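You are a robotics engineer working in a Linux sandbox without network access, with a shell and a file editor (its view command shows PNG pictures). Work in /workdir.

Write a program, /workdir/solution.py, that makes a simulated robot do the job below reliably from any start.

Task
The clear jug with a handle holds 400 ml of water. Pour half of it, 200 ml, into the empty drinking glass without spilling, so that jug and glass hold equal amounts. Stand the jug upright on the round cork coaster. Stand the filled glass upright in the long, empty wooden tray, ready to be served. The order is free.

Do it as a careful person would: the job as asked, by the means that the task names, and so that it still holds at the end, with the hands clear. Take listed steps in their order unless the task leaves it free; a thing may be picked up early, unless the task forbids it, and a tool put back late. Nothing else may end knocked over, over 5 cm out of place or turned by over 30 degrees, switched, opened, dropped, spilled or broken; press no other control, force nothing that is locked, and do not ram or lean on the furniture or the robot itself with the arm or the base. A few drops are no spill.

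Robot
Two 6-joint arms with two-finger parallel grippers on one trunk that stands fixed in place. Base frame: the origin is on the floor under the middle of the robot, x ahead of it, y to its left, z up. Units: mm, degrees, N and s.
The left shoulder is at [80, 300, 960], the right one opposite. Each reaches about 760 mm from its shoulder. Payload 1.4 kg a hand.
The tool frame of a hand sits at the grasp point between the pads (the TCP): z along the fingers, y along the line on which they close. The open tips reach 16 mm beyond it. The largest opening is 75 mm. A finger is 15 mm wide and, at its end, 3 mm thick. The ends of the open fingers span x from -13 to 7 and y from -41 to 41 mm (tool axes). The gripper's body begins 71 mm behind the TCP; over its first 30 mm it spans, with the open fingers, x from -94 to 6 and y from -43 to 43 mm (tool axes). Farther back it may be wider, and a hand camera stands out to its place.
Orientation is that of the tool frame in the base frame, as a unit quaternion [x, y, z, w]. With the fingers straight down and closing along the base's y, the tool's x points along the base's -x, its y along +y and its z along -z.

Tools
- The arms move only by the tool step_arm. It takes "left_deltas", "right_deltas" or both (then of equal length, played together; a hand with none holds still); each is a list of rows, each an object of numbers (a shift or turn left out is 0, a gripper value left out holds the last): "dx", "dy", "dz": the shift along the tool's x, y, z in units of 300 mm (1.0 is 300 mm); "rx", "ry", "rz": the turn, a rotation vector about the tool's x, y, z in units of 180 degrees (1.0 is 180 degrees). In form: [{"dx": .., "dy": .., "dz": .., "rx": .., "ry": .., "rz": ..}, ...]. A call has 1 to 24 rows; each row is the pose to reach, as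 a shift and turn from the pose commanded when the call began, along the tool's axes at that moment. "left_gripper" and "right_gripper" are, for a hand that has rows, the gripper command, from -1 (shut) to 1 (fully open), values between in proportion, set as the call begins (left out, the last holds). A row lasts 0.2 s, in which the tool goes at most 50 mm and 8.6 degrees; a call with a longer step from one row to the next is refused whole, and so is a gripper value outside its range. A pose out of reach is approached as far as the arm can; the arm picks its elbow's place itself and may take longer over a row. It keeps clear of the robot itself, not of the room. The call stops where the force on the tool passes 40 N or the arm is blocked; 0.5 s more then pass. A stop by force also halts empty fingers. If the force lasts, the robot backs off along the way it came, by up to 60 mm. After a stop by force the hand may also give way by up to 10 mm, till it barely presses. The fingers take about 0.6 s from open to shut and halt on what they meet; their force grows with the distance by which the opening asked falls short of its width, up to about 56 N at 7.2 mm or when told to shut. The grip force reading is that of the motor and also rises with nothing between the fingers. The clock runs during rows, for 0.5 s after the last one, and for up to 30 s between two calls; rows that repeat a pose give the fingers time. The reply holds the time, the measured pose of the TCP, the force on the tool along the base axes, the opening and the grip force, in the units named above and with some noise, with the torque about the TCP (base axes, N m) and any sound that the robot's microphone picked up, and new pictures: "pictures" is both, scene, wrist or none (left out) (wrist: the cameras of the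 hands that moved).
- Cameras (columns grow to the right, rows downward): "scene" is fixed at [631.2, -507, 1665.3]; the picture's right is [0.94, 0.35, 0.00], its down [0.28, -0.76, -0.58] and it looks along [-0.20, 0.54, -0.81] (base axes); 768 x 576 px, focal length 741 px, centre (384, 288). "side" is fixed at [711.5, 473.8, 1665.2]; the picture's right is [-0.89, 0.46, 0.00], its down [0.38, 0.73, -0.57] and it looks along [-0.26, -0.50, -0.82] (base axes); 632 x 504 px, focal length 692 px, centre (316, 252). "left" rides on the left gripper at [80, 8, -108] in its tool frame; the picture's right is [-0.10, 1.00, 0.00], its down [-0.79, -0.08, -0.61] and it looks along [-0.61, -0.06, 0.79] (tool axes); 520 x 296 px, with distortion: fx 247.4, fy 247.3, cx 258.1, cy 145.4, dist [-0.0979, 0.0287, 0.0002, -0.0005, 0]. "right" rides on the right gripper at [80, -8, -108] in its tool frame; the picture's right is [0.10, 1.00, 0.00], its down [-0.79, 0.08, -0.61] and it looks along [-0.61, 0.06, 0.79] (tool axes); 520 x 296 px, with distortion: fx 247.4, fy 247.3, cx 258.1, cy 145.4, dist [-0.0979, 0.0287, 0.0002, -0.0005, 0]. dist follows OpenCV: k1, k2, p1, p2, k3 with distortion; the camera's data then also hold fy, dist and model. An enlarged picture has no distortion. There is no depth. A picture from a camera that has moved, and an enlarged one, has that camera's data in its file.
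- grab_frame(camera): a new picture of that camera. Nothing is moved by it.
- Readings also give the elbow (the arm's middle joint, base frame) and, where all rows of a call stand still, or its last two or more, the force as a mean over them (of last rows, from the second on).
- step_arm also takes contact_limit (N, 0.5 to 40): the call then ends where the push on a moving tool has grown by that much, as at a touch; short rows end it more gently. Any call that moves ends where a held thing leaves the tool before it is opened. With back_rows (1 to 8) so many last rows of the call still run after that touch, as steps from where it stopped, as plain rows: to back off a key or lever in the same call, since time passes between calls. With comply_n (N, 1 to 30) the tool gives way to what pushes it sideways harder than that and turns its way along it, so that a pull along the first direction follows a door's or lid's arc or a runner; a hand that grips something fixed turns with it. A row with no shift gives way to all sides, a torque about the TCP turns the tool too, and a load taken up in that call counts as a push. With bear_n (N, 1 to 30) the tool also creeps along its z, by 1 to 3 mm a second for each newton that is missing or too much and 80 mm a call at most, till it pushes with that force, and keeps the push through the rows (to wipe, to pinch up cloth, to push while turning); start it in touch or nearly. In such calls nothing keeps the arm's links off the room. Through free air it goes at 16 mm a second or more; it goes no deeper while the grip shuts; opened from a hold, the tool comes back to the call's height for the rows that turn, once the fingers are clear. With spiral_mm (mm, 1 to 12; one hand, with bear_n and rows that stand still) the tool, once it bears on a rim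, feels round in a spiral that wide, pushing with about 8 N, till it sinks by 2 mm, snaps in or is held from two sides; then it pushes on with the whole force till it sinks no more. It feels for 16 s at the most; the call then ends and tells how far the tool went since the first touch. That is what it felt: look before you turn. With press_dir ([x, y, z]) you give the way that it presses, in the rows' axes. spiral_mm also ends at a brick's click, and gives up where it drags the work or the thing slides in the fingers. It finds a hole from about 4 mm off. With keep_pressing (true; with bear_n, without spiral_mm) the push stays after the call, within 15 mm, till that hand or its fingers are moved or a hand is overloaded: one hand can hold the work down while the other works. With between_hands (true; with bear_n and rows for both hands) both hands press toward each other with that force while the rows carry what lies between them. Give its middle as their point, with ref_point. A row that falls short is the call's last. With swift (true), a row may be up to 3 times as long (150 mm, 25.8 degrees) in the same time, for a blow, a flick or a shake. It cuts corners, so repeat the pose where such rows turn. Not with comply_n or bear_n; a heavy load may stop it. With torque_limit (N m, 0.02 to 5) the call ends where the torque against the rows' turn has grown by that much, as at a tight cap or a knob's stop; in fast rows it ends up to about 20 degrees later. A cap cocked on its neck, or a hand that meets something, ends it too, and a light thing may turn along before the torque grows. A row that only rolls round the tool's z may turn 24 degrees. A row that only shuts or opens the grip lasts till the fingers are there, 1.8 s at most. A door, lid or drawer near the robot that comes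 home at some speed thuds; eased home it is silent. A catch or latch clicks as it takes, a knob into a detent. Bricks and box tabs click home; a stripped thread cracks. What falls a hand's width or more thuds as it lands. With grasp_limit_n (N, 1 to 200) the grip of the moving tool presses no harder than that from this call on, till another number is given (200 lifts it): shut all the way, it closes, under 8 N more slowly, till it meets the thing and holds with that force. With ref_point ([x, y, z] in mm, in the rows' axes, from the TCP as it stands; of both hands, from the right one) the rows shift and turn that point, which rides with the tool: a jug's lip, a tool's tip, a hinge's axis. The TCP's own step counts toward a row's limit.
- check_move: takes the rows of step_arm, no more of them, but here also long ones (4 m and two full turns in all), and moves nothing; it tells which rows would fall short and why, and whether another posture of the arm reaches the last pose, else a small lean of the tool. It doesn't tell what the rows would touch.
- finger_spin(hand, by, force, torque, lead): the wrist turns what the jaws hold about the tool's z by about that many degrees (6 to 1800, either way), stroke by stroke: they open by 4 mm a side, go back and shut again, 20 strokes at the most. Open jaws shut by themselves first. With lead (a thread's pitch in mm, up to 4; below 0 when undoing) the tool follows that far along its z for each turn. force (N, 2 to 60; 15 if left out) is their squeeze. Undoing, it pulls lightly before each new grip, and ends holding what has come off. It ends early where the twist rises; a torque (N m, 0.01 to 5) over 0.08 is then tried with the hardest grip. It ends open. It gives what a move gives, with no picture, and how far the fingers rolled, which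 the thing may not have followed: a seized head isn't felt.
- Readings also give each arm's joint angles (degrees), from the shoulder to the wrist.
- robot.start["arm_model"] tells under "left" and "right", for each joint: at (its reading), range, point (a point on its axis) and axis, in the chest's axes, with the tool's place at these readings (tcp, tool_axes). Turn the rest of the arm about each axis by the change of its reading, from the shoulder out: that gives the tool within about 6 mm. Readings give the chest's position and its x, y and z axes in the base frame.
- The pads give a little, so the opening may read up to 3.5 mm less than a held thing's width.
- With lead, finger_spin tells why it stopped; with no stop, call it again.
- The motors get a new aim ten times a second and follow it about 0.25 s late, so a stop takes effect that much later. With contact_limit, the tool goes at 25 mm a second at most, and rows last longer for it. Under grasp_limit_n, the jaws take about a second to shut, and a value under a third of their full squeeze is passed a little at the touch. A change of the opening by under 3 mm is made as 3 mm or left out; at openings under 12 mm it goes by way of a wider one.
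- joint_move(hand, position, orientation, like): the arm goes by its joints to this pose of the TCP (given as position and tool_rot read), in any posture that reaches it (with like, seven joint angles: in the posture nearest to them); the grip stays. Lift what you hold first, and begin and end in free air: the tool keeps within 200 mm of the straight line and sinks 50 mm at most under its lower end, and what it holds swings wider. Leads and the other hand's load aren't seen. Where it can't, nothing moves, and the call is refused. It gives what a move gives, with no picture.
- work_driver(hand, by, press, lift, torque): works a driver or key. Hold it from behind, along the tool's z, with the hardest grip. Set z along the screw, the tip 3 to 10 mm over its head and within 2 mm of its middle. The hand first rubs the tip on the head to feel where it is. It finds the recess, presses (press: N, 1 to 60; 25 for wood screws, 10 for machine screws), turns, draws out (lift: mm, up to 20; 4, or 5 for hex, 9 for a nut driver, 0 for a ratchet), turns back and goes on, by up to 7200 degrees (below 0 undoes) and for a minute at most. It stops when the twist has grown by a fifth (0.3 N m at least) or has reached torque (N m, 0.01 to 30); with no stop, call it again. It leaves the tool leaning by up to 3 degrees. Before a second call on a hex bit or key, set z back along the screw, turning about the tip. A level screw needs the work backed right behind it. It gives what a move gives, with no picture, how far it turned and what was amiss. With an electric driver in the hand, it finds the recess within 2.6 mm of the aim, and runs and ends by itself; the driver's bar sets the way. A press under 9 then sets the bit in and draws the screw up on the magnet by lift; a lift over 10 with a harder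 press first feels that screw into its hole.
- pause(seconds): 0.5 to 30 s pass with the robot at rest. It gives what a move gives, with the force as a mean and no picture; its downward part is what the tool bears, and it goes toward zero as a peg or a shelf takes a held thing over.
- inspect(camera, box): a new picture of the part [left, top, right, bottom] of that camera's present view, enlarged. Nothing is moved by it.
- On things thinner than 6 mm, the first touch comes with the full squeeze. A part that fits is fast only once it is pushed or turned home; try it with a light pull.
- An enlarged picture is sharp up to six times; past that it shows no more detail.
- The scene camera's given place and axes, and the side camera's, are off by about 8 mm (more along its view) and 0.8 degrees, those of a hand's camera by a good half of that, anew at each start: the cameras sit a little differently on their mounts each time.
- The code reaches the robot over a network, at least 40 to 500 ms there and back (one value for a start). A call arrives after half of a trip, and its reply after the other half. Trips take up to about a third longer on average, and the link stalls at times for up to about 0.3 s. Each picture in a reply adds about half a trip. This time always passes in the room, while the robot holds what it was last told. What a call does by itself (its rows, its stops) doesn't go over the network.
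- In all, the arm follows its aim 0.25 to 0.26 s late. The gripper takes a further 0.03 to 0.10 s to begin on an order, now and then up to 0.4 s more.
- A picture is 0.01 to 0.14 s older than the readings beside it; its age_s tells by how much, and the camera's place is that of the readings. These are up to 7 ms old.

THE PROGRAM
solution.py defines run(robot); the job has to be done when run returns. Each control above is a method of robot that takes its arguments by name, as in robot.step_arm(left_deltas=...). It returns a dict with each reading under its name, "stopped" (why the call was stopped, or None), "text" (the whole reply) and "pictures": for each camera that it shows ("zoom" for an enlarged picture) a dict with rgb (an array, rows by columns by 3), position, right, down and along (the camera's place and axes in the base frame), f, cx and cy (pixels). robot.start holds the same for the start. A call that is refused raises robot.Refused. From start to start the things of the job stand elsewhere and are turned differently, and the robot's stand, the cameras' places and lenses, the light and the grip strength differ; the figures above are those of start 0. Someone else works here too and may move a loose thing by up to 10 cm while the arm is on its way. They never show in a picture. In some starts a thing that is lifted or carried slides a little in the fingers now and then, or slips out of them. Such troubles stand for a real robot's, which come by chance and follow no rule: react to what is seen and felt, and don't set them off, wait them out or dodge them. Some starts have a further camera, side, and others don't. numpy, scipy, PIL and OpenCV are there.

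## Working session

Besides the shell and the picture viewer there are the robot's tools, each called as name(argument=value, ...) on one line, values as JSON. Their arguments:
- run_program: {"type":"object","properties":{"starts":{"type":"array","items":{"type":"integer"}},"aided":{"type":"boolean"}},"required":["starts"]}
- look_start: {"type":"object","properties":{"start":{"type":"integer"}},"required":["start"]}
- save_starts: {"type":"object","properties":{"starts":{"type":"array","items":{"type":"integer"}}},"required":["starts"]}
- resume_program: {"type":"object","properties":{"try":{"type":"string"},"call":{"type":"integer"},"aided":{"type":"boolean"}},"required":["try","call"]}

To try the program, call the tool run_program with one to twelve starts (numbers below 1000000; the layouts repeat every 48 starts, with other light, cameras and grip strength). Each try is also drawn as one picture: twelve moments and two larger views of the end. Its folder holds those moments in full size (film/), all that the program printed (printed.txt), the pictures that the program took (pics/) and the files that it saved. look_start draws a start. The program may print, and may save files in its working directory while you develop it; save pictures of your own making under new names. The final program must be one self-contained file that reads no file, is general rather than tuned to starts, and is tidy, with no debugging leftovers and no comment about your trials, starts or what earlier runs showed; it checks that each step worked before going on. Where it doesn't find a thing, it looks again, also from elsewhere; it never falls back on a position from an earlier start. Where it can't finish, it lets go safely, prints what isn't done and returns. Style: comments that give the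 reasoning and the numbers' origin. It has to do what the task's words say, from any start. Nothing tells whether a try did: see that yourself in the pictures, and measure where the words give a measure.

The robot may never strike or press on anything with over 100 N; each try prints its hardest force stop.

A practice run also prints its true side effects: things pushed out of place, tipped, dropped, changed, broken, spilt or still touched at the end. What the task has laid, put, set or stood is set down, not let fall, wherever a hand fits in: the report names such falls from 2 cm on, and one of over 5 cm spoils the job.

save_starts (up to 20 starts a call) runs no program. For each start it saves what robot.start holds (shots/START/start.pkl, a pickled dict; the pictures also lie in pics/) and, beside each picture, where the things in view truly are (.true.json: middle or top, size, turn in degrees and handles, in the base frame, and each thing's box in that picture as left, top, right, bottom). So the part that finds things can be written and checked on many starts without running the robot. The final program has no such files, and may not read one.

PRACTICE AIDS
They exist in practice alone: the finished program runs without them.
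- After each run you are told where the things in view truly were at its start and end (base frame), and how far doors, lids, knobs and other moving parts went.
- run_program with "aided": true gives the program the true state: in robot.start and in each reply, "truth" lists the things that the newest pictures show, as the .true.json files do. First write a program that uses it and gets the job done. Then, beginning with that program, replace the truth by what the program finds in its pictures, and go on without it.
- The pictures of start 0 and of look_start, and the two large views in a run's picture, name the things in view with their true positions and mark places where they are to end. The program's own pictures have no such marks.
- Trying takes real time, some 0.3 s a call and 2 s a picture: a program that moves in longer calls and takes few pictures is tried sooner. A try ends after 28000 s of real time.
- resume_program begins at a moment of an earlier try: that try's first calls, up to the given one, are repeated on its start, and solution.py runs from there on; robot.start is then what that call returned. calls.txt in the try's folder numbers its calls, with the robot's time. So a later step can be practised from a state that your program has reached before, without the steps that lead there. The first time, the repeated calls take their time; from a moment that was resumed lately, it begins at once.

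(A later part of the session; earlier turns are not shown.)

```bash
cd /workdir; wc -l src/*.py dev/trace.py; cat src/a_head.py src/b_arm.py
```

```text
   89 src/a_head.py
  174 src/b_arm.py
  336 src/c_plan.py
  502 src/d_sight.py
  501 src/e_job.py
   75 dev/trace.py
 1677 total
import cv2
import numpy as np
from scipy.spatial.transform import Rotation

DESK = 750.0  # height of the desk top


class Trouble(Exception):
    """A step cannot be finished."""


# ---------------------------------------------------------------- poses
# Poses are 4 x 4 matrices, in mm and degrees. All helpers take whole arrays of them.

def shift(x, y, z):
    pose = np.zeros(np.broadcast(x, y, z).shape + (4, 4)) + np.eye(4)
    pose[..., 0, 3], pose[..., 1, 3], pose[..., 2, 3] = x, y, z
    return pose


def turn(axis, degrees):
    angle = np.radians(degrees)
    i, j = {"x": (1, 2), "y": (2, 0), "z": (0, 1)}[axis]
    pose = np.zeros(np.shape(angle) + (4, 4)) + np.eye(4)
    pose[..., i, i] = pose[..., j, j] = np.cos(angle)
    pose[..., j, i], pose[..., i, j] = np.sin(angle), -np.sin(angle)
    return pose


def rotated(vectors):
    """Turns given as rotation vectors, in degrees."""
    pose = np.zeros(np.shape(vectors)[:-1] + (4, 4)) + np.eye(4)
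    pose[..., :3, :3] = Rotation.from_rotvec(vectors, degrees=True).as_matrix()
    return pose


def rotation_of(pose):
    return Rotation.from_matrix(pose[..., :3, :3]).as_rotvec(degrees=True)


def pointing(heading, pitch):
    """Fingers along this compass heading, pitched down, closing level."""
    return turn("z", heading) @ turn("y", 90 + np.asarray(pitch))


def standing(x, y, yaw=0.0, z=DESK):
    return shift(x, y, z) @ turn("z", yaw)


def moved(pose, points):
    """Points (n, 3) carried by poses (..., 4, 4), as (..., n, 3)."""
    return np.asarray(points, float) @ np.swapaxes(pose[..., :3, :3], -1, -2) + pose[..., None, :3, 3]


def between(first, last, count=25):
    """Poses along the straight line and the shortest turn from one pose to another."""
    share = np.linspace(0, 1, count)[:, None]
    place = shift(*((1 - share) * first[:3, 3] + share * last[:3, 3]).T)
    return place @ rotated(share * rotation_of(last @ inverse(first))) @ shift(*-first[:3, 3]) @ first


def wrapped(degrees):
    return (np.asarray(degrees) + 180) % 360 - 180


def bearing(vector):
    return np.degrees(np.arctan2(vector[..., 1], vector[..., 0]))


def distance(first, last):
    """How far apart two poses are, seen from above."""
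    return np.linalg.norm((first - last)[..., :2, 3], axis=-1)


def angle_between(first, last):
    return np.linalg.norm(rotation_of(inverse(first) @ last), axis=-1)


def choices(*ranges):
    """Every combination of the ranges, as one flat array for each."""
    return [grid.ravel() for grid in np.meshgrid(*ranges, indexing="ij")]


def least(*values):
    return np.min(np.broadcast_arrays(*values), axis=0)


inverse = np.linalg.inv


# ---------------------------------------------------------------- the arms

SHUT = 2.0  # empty fingers read less than this; the thinnest wall, 2.5 mm and curved, reads over 4


class Arm:
    """One arm: its kinematics in closed form, and moves that allow for its soft joints.

    Joints here: base yaw, upper arm over level, elbow, wrist pitch, wrist yaw and roll.
    Lengths and ranges are those of robot.start["arm_model"], put into these terms.
    """
    UPPER, FORE = 264.0, 252.2
    LOW = np.array([-140, -28, -11.7, -74.2, -88, -118])
    HIGH = np.array([140, 178, 161, 101.7, 88, 118])
    BENT = 22.0  # with a straighter elbow, friction reads as a force of 40 N and stops the arm
    STIFFNESS = np.array([80, 80, 80, 10, 10, 10])  # N m/rad, from the sag under a known load
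    FRICTION = np.array([0.21, 0.67, 0.3, 0.38, 0.34, 0.29])  # degrees by which a joint stops short of its order
    # x, y, z and radius in the tool frame: fingers, body, motor, camera and its rod, wrist
    HAND = np.array([*([x, side * y, z, r] for side in (-1, 1) for x, y, z, r in
                       ((-3, 30, 4, 14), (-20, 28, -30, 27), (-20, 25, -85, 32), (-65, 22, -85, 34))),
                     [-95, 0, -135, 38], [87, 0, -117, 27], [35, 0, -135, 20], [-44, 0, -160, 48]])
    RADII = np.r_[HAND[:, 3], 52, 42, 42, 48]

    def __init__(self, robot, side):
        self.robot, self.side = robot, side
        self.sign = 1 if side == "left" else -1
        self.base = np.array([60, 300 * self.sign, 960])
        self.reading = robot.start
        self.mass, self.load_at = 0.0, np.zeros(3)  # kg, and where that weighs in the tool frame
        self.aim = self.order = self.joints(self.pose)  # wanted, and told to the motors
        self.drift = np.zeros(6)  # which way each joint went last, from -1 to 1
        self.bias = np.zeros(6)  # learnt: what the joints fall short by beyond sag and friction

    @property
    def pose(self):
        pose = shift(*self.reading[self.side + "_position"])
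        pose[:3, :3] = Rotation.from_quat(self.reading[self.side + "_tool_rot"]).as_matrix()
        return pose

    @property
    def target(self):
        return self.frames(self.aim)[-1]

    @property
    def opening(self):
        return self.reading[self.side + "_opening"]

    def frames(self, joints):
        """The frames of the six joints, then that of the tool."""
        q = np.moveaxis(joints, -1, 0)
        links = (shift(*self.base) @ turn("z", q[0]), shift(20, 0, 0) @ turn("y", -q[1]),
                 shift(self.UPPER, 0, 0) @ turn("y", q[2]), shift(self.FORE, 0, 0) @ turn("y", q[3]),
                 shift(74, 0, 0) @ turn("z", q[4]), turn("y", 90) @ turn("z", q[5]), shift(44.3, 0, 166.5))
        frames = [links[0]]
        for link in links[1:]:
            frames.append(frames[-1] @ link)
        return frames

    def joints(self, pose):
        """Joint angles for tool poses. Out of reach, the elbow comes out bent backwards."""
        wrist = moved(pose, [[-44.3, 0, -166.5]])[..., 0, :] - self.base
        yaw = bearing(wrist)
        local = turn("z", -yaw) @ pose
        pitch = np.arctan2(-local[..., 2, 2], local[..., 0, 2])
        sideways = np.degrees(np.arcsin(np.clip(local[..., 1, 2], -1, 1)))
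        rest = turn("y", -90) @ turn("z", -sideways) @ turn("y", -np.degrees(pitch)) @ local
        out = np.hypot(wrist[..., 0], wrist[..., 1]) - 20 - 74 * np.cos(pitch)
        up = wrist[..., 2] + 74 * np.sin(pitch)
        cosine = (out ** 2 + up ** 2 - self.UPPER ** 2 - self.FORE ** 2) / (2 * self.UPPER * self.FORE)
        elbow = np.arccos(np.clip(cosine, -1, 1)) - np.maximum(cosine - 1, 0) * 3
        upper = np.arctan2(up, out) + np.arctan2(self.FORE * np.sin(elbow), self.UPPER + self.FORE * np.cos(elbow))
        return np.stack([yaw, *np.degrees([upper, elbow, pitch - elbow + upper]), sideways, bearing(rest[..., 0])], -1)

    def sag(self, joints, mass, load_at):
        """What to add to the joints so that a load bends them back to where they should be."""
        frames = self.frames(joints)
        load = (frames[-1][..., :3, :3] @ load_at[..., None])[..., 0] + frames[-1][..., :3, 3]
        levers = [sign * np.cross(frame[..., :3, axis], load - frame[..., :3, 3])[..., 2]
                  for frame, axis, sign in zip(frames, (2, 1, 1, 1, 2, 2), (1, -1, 1, 1, 1, 1))]
        return np.degrees(9.81e-3 * np.asarray(mass)[..., None] * np.stack(levers, -1) / self.STIFFNESS)

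    def droop(self, joints, mass, load_at):
        """How many mm a load pulls the tool from its order."""
        ordered = self.frames(joints + self.sag(joints, mass, load_at))[-1]
        return np.linalg.norm((ordered - self.frames(joints)[-1])[..., :3, 3], axis=-1)

    def balls(self, joints):
        """Centres of the balls that stand for the hand and forearm; their radii are RADII."""
        frames = self.frames(joints)
        forearm = moved(frames[2], [[x, 0, 0] for x in (0, 85, 170, self.FORE)])
        return np.concatenate([moved(frames[-1], self.HAND[:, :3]), forearm], -2)

    def margin(self, joints):
        """Degrees left to the nearest joint end. A nearly straight elbow counts as an end."""
        return np.minimum(np.minimum(joints - self.LOW, self.HIGH - joints).min(-1), 1.25 * (joints[..., 2] - self.BENT) + 5)

    def follow(self, path, pace=30.0, mass=None, learn=True):
        """Goes along joint angles, by at most pace mm a row, while the load changes to mass."""
        mass = self.mass if mass is None else mass
        masses = np.linspace(self.mass, mass, len(path)) if np.isscalar(mass) else mass
        if self.mass and self.margin(path).min() < -8:
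            raise Trouble(f"the {self.side} arm can't follow with its load")
        allowance = self.sag(path, masses, self.load_at)
        for k, move in enumerate(np.diff([self.joints(self.pose), *path], axis=0)):
            self.drift = np.clip(self.drift + move / (1.2 * self.FRICTION), -1, 1)
            allowance[k] += self.FRICTION * self.drift
        orders = path + allowance + self.bias
        orders[:, 1:4] += (self.BENT - orders[:, 2:3]).clip(0) * [0.49, 1, -0.51]  # draws the wrist straight back
        orders = np.vstack([self.order, orders.clip(self.LOW + 1, self.HIGH - 1)])
        poses = self.frames(orders)[-1]
        steps = inverse(poses[:-1]) @ poses[1:]
        # A row may go 50 mm or 8.6 degrees, so a degree counts as 6 mm.
        way = np.maximum(np.linalg.norm(steps[:, :3, 3], axis=1), 6 * np.linalg.norm(rotation_of(steps), axis=1))
        way = np.r_[0, np.cumsum(way + 1e-6)]
        count = int(way[-1] / pace) + 3
        speed = np.minimum(1, np.minimum(np.arange(count) + 1, count - np.arange(count)) / 3)  # eases in and out
        marks = np.cumsum(speed) / speed.sum() * way[-1]
        orders = np.stack([np.interp(marks, way, column) for column in orders.T], -1)
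        for part in np.array_split(orders, -(-count // 24)):
            # Rows that end with the tool far under its order, by some 35 mm and 3 mm for each newton, are taken
            # for blocked, and the arm then sinks with its load. Moves by the joints aren't judged so.
            if self.droop(part[-1] - allowance[-1], masses[-1], self.load_at) > 31 + 32 * masses[-1]:
                for piece in np.array_split(part, -(-len(part) // 4)):
                    self.swing(piece[-1])
                    self.check()
            else:
                steps = inverse(self.frames(self.order)[-1]) @ self.frames(part)[-1]
                rows = np.c_[steps[:, :3, 3] / 300, rotation_of(steps) / 180]
                self.step([dict(zip(("dx", "dy", "dz", "rx", "ry", "rz"), row)) for row in rows.tolist()])
                self.order = part[-1]
        self.aim, self.mass = path[-1], masses[-1]
        if learn:
            self.bias = np.clip(self.order - allowance[-1] - self.joints(self.pose), -6, 6)

    def step(self, rows, **options):
        self.reading = self.robot.step_arm(**{self.side + "_deltas": rows}, **options)
        self.check()

    def swing(self, order):
        pose = self.frames(order)[-1]
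        self.reading = self.robot.joint_move(
            hand=self.side, position=pose[:3, 3].tolist(), like=self.reading[self.side + "_joint angles"],
            orientation=Rotation.from_matrix(pose[:3, :3]).as_quat().tolist())
        self.order = order

    def check(self):
        """A stop drops the motors' order for one that isn't told, so they are then given a known one again."""
        reason = self.reading["stopped"] or "out of reach" in self.reading["text"] and "it can't get there"
        if reason:
            self.wait(0.5)
            self.mass *= self.opening > SHUT
            self.aim, self.bias, self.drift = self.joints(self.pose), np.zeros(6), np.zeros(6)
            self.swing(self.aim + self.sag(self.aim, self.mass, self.load_at))
            raise Trouble(f"the {self.side} arm stopped: {reason}")

    def straight(self, pose, **options):
        self.follow(self.joints(between(self.target, pose)), **options)

    def settle(self):
        """Takes out what the last move fell short by."""
        self.follow(self.aim[None])

    def wait(self, seconds):
        self.reading = self.robot.pause(seconds=seconds)

    def relax(self):
        """Orders the arm to where it stands, so that it doesn't spring when the fingers let go."""
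        self.mass, self.bias, self.drift = 0.0, np.zeros(6), np.zeros(6)
        self.follow(self.joints(self.pose)[None], pace=10, learn=False)

    def grip(self, opening):
        self.step([{}], **{self.side + "_gripper": opening / 37.5 - 1})
```

```bash
cd /workdir; cat src/c_plan.py
```

```text
# ---------------------------------------------------------------- planning

# What the hands keep clear of, as upright blocks with round corners in each thing's own frame:
# middle along x, half length, half width, corner radius, height. The jug's handle is on its +x side.
BLOCKS = {"jug": [(0, 0, 0, 47, 168), (50, 27, 0, 10, 158), (-40, 0, 0, 14, 168)],
          "glass": [(0, 0, 0, 40, 92)], "coaster": [(0, 0, 0, 50, 6)], "tray": [(0, 125, 65, 0, 40)]}
# The furniture, as least and greatest corners, wide enough for wherever the robot stands at the desk.
FURNITURE = np.array([[[-900, -900, 0], [1200, 900, DESK]],
                      [[-70, -445, 0], [172, 445, 858]],  # the robot's trunk, its mast and its shoulders
                      [[-90, -45, 0], [0, 45, 1700]],
                      [[10, -350, 0], [110, -250, 1070]],
                      [[10, 250, 0], [110, 350, 1070]],
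                      [[620, 165, 0], [1200, 900, 775]],  # keyboard and mouse
                      [[520, 195, 1085], [1200, 600, 1500]],  # the shade of the desk lamp, and its arm
                      [[620, -200, 1150], [1200, 460, 1500]]])


def ring(radius, z, count=12):
    angle = np.arange(count) * 2 * np.pi / count
    return np.c_[radius * np.cos(angle), radius * np.sin(angle), np.full(count, z)]


LIP = np.array([-50.0, 0, 167])  # the tip of the jug's spout
HULLS = {"jug": np.vstack([ring(44, 0), ring(46, 45), ring(42, 95), ring(38, 166), LIP, [85, 0, 110], [70, 0, 70]]),
         "glass": np.vstack([ring(37, 0), ring(40, 92)])}
WEIGHS_AT = {"jug": np.array([3, 0, 55, 1]), "glass": np.array([0, 0, 36, 1])}

# The square-on grip on the handle: one finger through the loop, the bar between the pads.
# Pouring is then a roll of the wrist. A steeper hand jams under the handle's arch, and a
# flatter one brings the hand's camera down on the desk.
HANDLE_GRIP = shift(80.5, 0, 100) @ pointing(90, 15) @ shift(0, 0, 6)

MOST_SAG = 65.0  # an arm that its load bends further than this sways, and comes to rest poorly
READY = 25.0  # a tilt at which the jug doesn't run over even if it slides in the fingers
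POURING_TILTS = np.array([READY, 38, 50, 62, 72, 84])
GOOD = 12.0  # room, in mm or degrees, that covers the arms' own errors
LIFTS = {"jug": 26, "glass": 62}  # carried no higher than clears the coaster, or the tray's wall


def comfort(room):
    """The score of so much room: steep until it is enough, gentle from there on."""
    return 3 * np.minimum(room, GOOD) + 0.3 * np.minimum(room, 2 * GOOD)


def rim_grip(name, heading, pitch, side):
    """A pinch of the wall at the rim, in the vessel's frame: both are wider than the jaws open.

    The glass is pinched shallowly, so that the finger inside stays above the water.
    """
    radius, height = {"jug": (37, 154), "glass": (38, 87)}[name]
    return turn("z", heading) @ shift(0, side * radius, height) @ pointing(0, pitch)


def pouring(glass, heading, tilt, floor, lean):
    """The jug on its way to pour toward a heading: it tips as it nears the glass.

    From 50 degrees on, well before water comes, the lip stays 11 mm short of the glass's middle,
    which leaves room for the arc of the stream, and 20 mm over its rim, unless the jug's foot
    would then be lower than floor. The jug may lean sideways about its lip; once it is tipped,
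    that does little but turn the stream.
    """
    short = 11 + 1.45 * np.maximum(50 - tilt, 0)
    angle = np.radians(tilt)
    height = np.maximum(glass[2, 3] + 112, floor + 167 * np.cos(angle) - 9 * np.sin(angle))
    return (standing(glass[0, 3], glass[1, 3], heading + 180, 0) @ shift(short, 0, height)
            @ turn("y", -tilt) @ turn("x", lean) @ shift(*-LIP))


def looking(arm, point, heading, pitch, back, up, aside):
    """Hand poses that put the hand's camera so far back from a point and over it, looking some degrees aside."""
    return (standing(point[0], point[1], heading, point[2]) @ shift(-back, 0, up) @ pointing(aside, pitch)
            @ shift(-80, -8 * arm.sign, 108))


def heading_of(vessel):
    """The yaw of a vessel that may be tipped toward its spout."""
    return bearing(vessel[..., :3, 1]) - 90


def carrying(start, ends, swing, bulge, lift, lean, count):
    """A vessel's poses from start to over ends, on a bowed line, turning by swing and coming to this lean.

    Its foot keeps at least lift over the desk.
    """
    share = np.linspace(0, 1, count)
    way = ends[..., :3, 3] - start[:3, 3]
    swing, bulge, lift = (np.asarray(value)[..., None] for value in (swing, bulge, lift + lean[2, 3]))
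    aside = bulge * np.sin(np.pi * share) / np.hypot(way[..., :1], way[..., 1:2]).clip(50)
    height = DESK + lift + (start[2, 3] - DESK - lift).clip(0) * (1 - share)
    tilts = np.outer(1 - share, rotation_of(turn("z", -heading_of(start)) @ start)) + np.outer(share, rotation_of(lean))
    return standing(start[0, 3] + share * way[..., :1] - aside * way[..., 1:2],
                    start[1, 3] + share * way[..., 1:2] + aside * way[..., :1],
                    heading_of(start) + swing * share, height) @ rotated(tilts)


class Hold:
    """A way to hold a vessel. grip is the hand's pose, as it is read, in the vessel's frame."""

    def __init__(self, arm, name, mass, grip, home, by_handle=False):
        self.arm, self.name, self.mass, self.home, self.by_handle = arm, name, mass, home, by_handle
        self.grip = self.planned = grip

    @property
    def pose(self):
        return self.arm.pose @ inverse(self.grip)

    def outside(self, hand):
        """Where the fingers are clear of the vessel: back out of the handle, or up off the rim."""
        return hand @ shift(0, 0, -60) if self.by_handle else shift(0, 0, 48) @ hand

    def leans(self):
        """Rotation vectors by which the vessel may be left leaning, from none to all that it has swivelled.

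        The hand can't always make up for a swivel between the pads: the desk may be in its way.
        """
        hanging = self.planned @ inverse(self.grip)
        axis = self.grip[:3, 1] * [1, 1, 0]
        swivel = rotation_of(turn("z", -heading_of(hanging)) @ hanging) @ axis / (axis @ axis)
        return np.outer([0, 0.25, 0.5, 0.75, 1], swivel * axis)


class Planner:
    """Rates candidate moves by the least room they leave, and picks among them."""

    def __init__(self, arms, places, shown):
        self.arms, self.places, self.shown = arms, places, shown

    def gap(self, points, radii, skip):
        """Least distance from balls to the things on the desk."""
        gap = np.full(points.shape[:-2], np.inf)
        for name, place in self.places.items():
            if name not in skip:
                local = moved(inverse(place), points)
                for middle, length, width, corner, height in BLOCKS[name]:
                    out = np.hypot((abs(local[..., 0] - middle) - length).clip(0),
                                   (abs(local[..., 1]) - width).clip(0)) - corner
                    up = local[..., 2] - height
                    distance = np.where((out > 0) & (up > 0), np.hypot(out, up), np.maximum(out, up))
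                    gap = np.minimum(gap, (distance - radii).min(-1))
        return gap

    def room(self, arm, joints, skip=(), others=None):
        """Room of a hand at these joints: to the joints' ends, the furniture, the things, the other arm.

        The robot cuts moves short that bring its arms near each other, so they stay 25 mm apart.
        """
        balls = arm.balls(joints)
        if others is None:
            others = next(other.balls(other.aim) for other in self.arms if other is not arm)
        others = others.reshape(-1, 3)
        squares = (balls ** 2).sum(-1)[..., None] + (others ** 2).sum(-1) - 2 * balls @ others.T
        apart = np.sqrt(squares.clip(0)) - Arm.RADII[:, None] - np.resize(Arm.RADII, len(others))
        boxes = [(np.linalg.norm(balls - balls.clip(*box), axis=-1) - Arm.RADII).min(-1) for box in FURNITURE]
        return least(arm.margin(joints), *boxes, self.gap(balls, Arm.RADII, skip), apart.min((-1, -2)) - 25)

    def loaded(self, hold, poses, most_sag=MOST_SAG, skip=()):
        """The same for a hand that holds a vessel at these poses, with its sag and its own room."""
        arm, joints = hold.arm, hold.arm.joints(poses @ hold.grip)
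        load = hold.mass, (inverse(hold.grip) @ WEIGHS_AT[hold.name])[..., :3]
        return least(self.room(arm, joints, (hold.name,)), arm.margin(joints + arm.sag(joints, *load)),
                     most_sag - arm.droop(joints, *load),
                     self.gap(moved(poses, HULLS[hold.name]), 0, (hold.name, "coaster", *skip)))

    def standing_room(self, hold, poses):
        """Room for taking a vessel that stands at these poses, or for leaving it there."""
        outside = self.room(hold.arm, hold.arm.joints(hold.outside(poses @ hold.grip)), (hold.name,))
        return least(outside + 4, self.loaded(hold, poses, skip=["tray"] * (hold.name == "glass")))

    def landing(self, hold, start, spots, costs, liking=None, lean=np.zeros(3)):
        """Where to stand a held vessel, and the way to over there. Gives a score, the room, the end, the way.

        liking(ends) adds to the score of end poses.
        """
        spot, swing = choices(np.arange(len(spots)), np.arange(-210, 211, 10) if hold.name == "jug" else np.arange(-100, 101, 10))
        # A leaning vessel comes down on the edge of its foot, and rocks flat as the fingers open.
        lean = shift(0, 0, HULLS[hold.name][0, 0] * np.sin(np.radians(np.linalg.norm(lean)))) @ rotated(lean)
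        ends = standing(spots[spot, 0], spots[spot, 1], heading_of(start) + swing, spots[spot, 2]) @ lean
        lifts = (LIFTS[hold.name] + 16 * hold.by_handle) + np.array([0, 26, 60])
        hovers = shift(0, 0, DESK + lifts[0] - spots[spot, 2]) @ ends
        room = np.minimum(self.standing_room(hold, ends), self.loaded(hold, hovers))
        score = comfort(room) - costs[spot] - 0.01 * abs(swing) + (liking(ends) if liking else 0)
        end, bulge, lift = choices(np.argsort(-score)[:24], (0, -70, 70), lifts)
        # In passing, more sag does no harm.
        ways = carrying(start, ends[end], swing[end], bulge, lift, lean, 9)[:, 1:]
        way = self.loaded(hold, ways, MOST_SAG + np.r_[np.full(7, 25), 0]).min(-1)
        score = score[end] + comfort(np.minimum(room[end], way)) - comfort(room[end]) - 0.03 * abs(bulge) - 0.1 * (lift - lifts[0])
        best = score.argmax()
        return (score[best], min(room[end[best]], way[best]), ends[end[best]],
                carrying(start, ends[end[best]], swing[end[best]], bulge[best], lift[best], lean, 40))

    def delivery(self, hold, liking):
        """The room, the end and the way for bringing a held vessel to its goal, or else back to where it stood."""
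        spots, costs = self.goals(hold)
        spots, costs = np.vstack([spots, hold.home[:3, 3]]), np.r_[costs, 45]
        start, plans = hold.arm.target @ inverse(hold.grip), []
        for lean in hold.leans():
            score, room, end, way = self.landing(hold, start, spots, costs, liking, lean)
            plans.append((score - 1.5 * np.linalg.norm(lean), room, end, np.vstack([between(start, way[0], 5), way])))
            if room > GOOD and score > 0:
                break
        _, room, end, way = max(plans, key=lambda plan: plan[0])
        if room < -10:
            raise Trouble(f"there is no room to stand the {hold.name}")
        return room, end, way

    def goals(self, hold):
        """The spots where a vessel is to stand, and what each costs."""
        if hold.name == "jug":
            return moved(self.places["coaster"], [[0, 0, 6]]), np.zeros(1)
        # The tray's floor is 242 x 122 mm. Its middle is best, but often beyond the reach.
        along, across = choices(np.arange(-72, 73, 12), (-12, 0, 12))
        costs = 0.08 * abs(along) + 0.3 * (abs(along) - 55).clip(0) + 0.8 * abs(across)
        return moved(self.places["tray"], np.c_[along, across, 0 * along + 4]), costs

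    def handle_liking(self, handle):
        """A score for poses of the jug: high where it can be taken by the handle, and rising toward there."""
        yaws = np.arange(0, 360, 5)
        room = self.standing_room(handle, standing(*self.places["coaster"][:2, 3], yaws, DESK + 6))

        def liking(ends):
            then = np.interp(heading_of(ends), yaws, room, period=360)
            left_to_turn = abs(wrapped(heading_of(ends) - yaws[room.argmax()]))
            return 8 * (then > GOOD) + 0.5 * then.clip(0, 1.5 * GOOD) - 0.05 * left_to_turn
        return liking

    def pinch(self, name, mass, arms, liking=None):
        """The best pinch at the rim for bringing a vessel to its goal."""
        place, plans = self.places[name], []
        # On the jug the pinch, 90 degrees round from the hand's heading, keeps 45 from spout and handle.
        headings = np.r_[-45:46:15, 135:226:15] if name == "jug" else np.arange(-120, 121, 10) - heading_of(place)
        pitches = (35, 40, 45, 52, 60, 70, 80) if name == "jug" else (20, 23, 26, 30, 35, 42, 50)
        for arm in arms:
            for pitch, side in zip(*choices(pitches, (-1, 1))):
                grips = rim_grip(name, headings, pitch, side)
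                start = standing(*place[:2, 3], heading_of(place), DESK + LIFTS[name])
                holds = Hold(arm, name, mass, grips, place)
                pick = np.minimum(self.standing_room(holds, place), self.loaded(holds, start) + 4)
                askew = abs(wrapped(heading_of(place) + headings - bearing(place[:3, 3] - arm.base)))
                for k in np.argsort(0.02 * askew - np.minimum(pick, 2 * GOOD))[:5 if name == "jug" else 1]:
                    if pick[k] > 0:
                        hold = Hold(arm, name, mass, grips[k], place)
                        score, room, end, _ = self.landing(hold, start, *self.goals(hold), liking)
                        score += comfort(min(pick[k], room)) - comfort(room) + 0.25 * min(pitch, 42) + 1.5 * min(pitch, pitches[2])
                        plans.append((score, min(pick[k], room), hold))
        _, room, hold = max(plans, key=lambda plan: plan[0], default=(0, 0, None))
        if room < 2:
            raise Trouble(f"there is no way to carry the {name} by its rim")
        return hold

    def pour(self, hold):
        """The heading to pour toward, the height that the jug's foot keeps, its lean, and the way there."""
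        glass, start = self.places["glass"], hold.arm.target @ inverse(hold.grip)
        heading, floor, lean = choices(np.arange(0, 360, 3), (DESK + 42, DESK + 68), hold.leans()[::2, 0])
        poses = pouring(glass, heading[:, None], POURING_TILTS, floor[:, None], lean[:, None])
        room = self.loaded(hold, poses).min(-1)
        usable = np.argsort(-room)[:90]
        raised = shift(0, 0, (floor - moved(start, HULLS["jug"])[:, 2].min()).clip(0)) @ start
        ways = np.array([between(raised[k], poses[k, 0], 9) for k in usable])
        room = np.minimum(room[usable], self.loaded(hold, ways, np.inf).min(-1) + 4)
        score = np.minimum(room, 1.5 * GOOD) + 0.05 * room - 0.1 * floor[usable] - 0.6 * abs(lean[usable])
        if room[score.argmax()] < 0:
            raise Trouble("there is no room to pour")
        k = usable[score.argmax()]
        return heading[k], floor[k], lean[k], np.vstack([between(start, raised[k], 5), between(raised[k], poses[k, 0])])

    def stage(self, hold, way):
        """The first part of a held vessel's way: some 90 mm, up to a place where the arm may rest."""
        gone = np.r_[0, np.cumsum(distance(way[1:], way[:-1]))]
        halts = (gone > 90) & (gone < gone[-1] - 40) & (self.loaded(hold, way) > 0)
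        return way[:halts.argmax() + 1] if halts.any() else way

    def pouring_lean(self, hold, heading, floor):
        """The least lean of the jug that leaves room for all of the pouring."""
        lean = hold.leans()[:, 0]
        room = self.loaded(hold, pouring(self.places["glass"], heading, POURING_TILTS, floor, lean[:, None])).min(-1)
        if room.max() < -8:
            raise Trouble("there is no room left to pour")
        return lean[(np.minimum(room, GOOD) - 0.3 * abs(lean)).argmax()]

    def watch(self, arm, hold, jugs):
        """A pose from which this hand's camera sees the glass and, aslant, the jug at these poses."""
        glass, heading = self.places["glass"], heading_of(jugs[-1])
        aslant, aside, pitch, back, up = choices(np.arange(-100, 101, 10), np.arange(-12, 13, 6), (35, 40, 45, 50),
                                                 (230, 265, 300, 340), (60, 85, 110))
        poses = looking(arm, glass[:3, 3] + [0, 0, 92], heading + aslant, pitch, back, up, aside)
        room = self.room(arm, arm.joints(poses), ("jug",), hold.arm.balls(hold.arm.joints(jugs @ hold.grip)))
        mouths, bodies = (moved(jugs, points).reshape(-1, 3) for points in (HULLS["jug"][36:49], HULLS["jug"][12:36:2]))
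        score = (np.minimum(room, 1.5 * GOOD) + 60 * self.shown(arm, poses, moved(glass, HULLS["glass"]))
                 + 50 * self.shown(arm, poses, mouths) + 15 * self.shown(arm, poses, bodies)
                 - 0.15 * abs(abs(aslant) - 45) - 0.03 * back - 15 * abs(up / back - 0.33))
        return poses[score.argmax()]

    def viewpoint(self, arm, name, heading):
        """A pose, near this heading, from which the hand's camera looks down at all of a vessel."""
        place, height = self.places[name], HULLS[name][:, 2].max()
        round_by, tipped, back, up = choices(np.arange(-90, 91, 15), np.arange(-20, 11, 5), (-30, 0, 30, 70), (0, 30, 60))
        poses = looking(arm, place[:3, 3], heading + round_by, 62 + tipped,
                        190 + 0.3 * height + back, 150 + 0.6 * height + up, 0)
        # Until a hand has looked, the fixed cameras' places may be 25 mm off, hence the wider room.
        score = (np.minimum(self.room(arm, arm.joints(poses)), 2.5 * GOOD) + 40 * self.shown(arm, poses, moved(place, HULLS[name]))
                 - 0.1 * abs(round_by) - 0.2 * abs(tipped) - 0.05 * abs(back) - 0.05 * up)
        return poses[score.argmax()]

    def parking(self, arm, eyes):
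        """A pose out to the side, in which the arm hides least of the desk from cameras at these places."""
        yaw, upper = choices((50, 75, 100, 125), (107, 80))
        joints = np.c_[arm.sign * yaw, upper, 0 * yaw + 100, upper - 45, 0 * yaw, 0 * yaw]
        frames = arm.frames(joints)
        balls = np.concatenate([arm.balls(joints), moved(frames[1], [[x, 0, 0] for x in (0, 90, 180)])], -2)
        x, y = choices(np.arange(280, 760, 40), np.arange(-280, 140, 40))
        cost = 0.0003 * yaw + 0.01 * (upper < 100) + (self.room(arm, joints) < GOOD)
        for eye in eyes:
            rays = np.c_[x, y, 0 * x + DESK + 40] - eye
            rays /= np.linalg.norm(rays, axis=1, keepdims=True)
            along = (balls - eye) @ rays.T
            aside = ((balls - eye) ** 2).sum(-1, keepdims=True) - along.clip(0) ** 2
            cost += (aside < np.r_[Arm.RADII, 50, 50, 50][:, None] ** 2).any(-2).mean(-1)
        return frames[-1][cost.argmin()]

    def route(self, arm, pose):
        """The room and the joint angles to a pose through free air, arching over or drawing back from what is in the way."""
        share = np.linspace(0, 1, 41)[:, None]
        upper, elbow, hurry = choices((-12, 0, 6, 12, 20, 30, 42), (0, 15, 30, 45), (0, -1, 1))
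        arch = np.minimum(1, 5 * np.minimum(share, 1 - share))
        routes = arm.aim + share * (arm.joints(pose) - arm.aim) + np.zeros((len(upper), 1, 1))
        routes[..., 1:3] += arch * np.c_[upper, elbow][:, None]
        # The arm may swing round before it stretches, or after.
        routes[..., :1] += hurry[:, None, None] * share * (1 - share) * (routes[0, -1, 0] - routes[0, 0, 0])
        room = self.room(arm, routes)
        # Near its ends a route has no more room than they have; in between it should have plenty.
        wanted = least(3 * GOOD, room[0, 0] + 150 * share[:, 0], room[0, -1] + 150 * (1 - share[:, 0]))
        wanted = np.minimum(wanted, np.maximum(arm.margin(routes), 0.8 * min(GOOD, room[0, 0], room[0, -1])))
        lack = (wanted - room).clip(0).max(-1)
        best = (lack + 0.05 * abs(upper) + 0.05 * elbow + abs(hurry)).argmin()
        return room[best].min() - min(0, room[0, 0]), routes[best]
```

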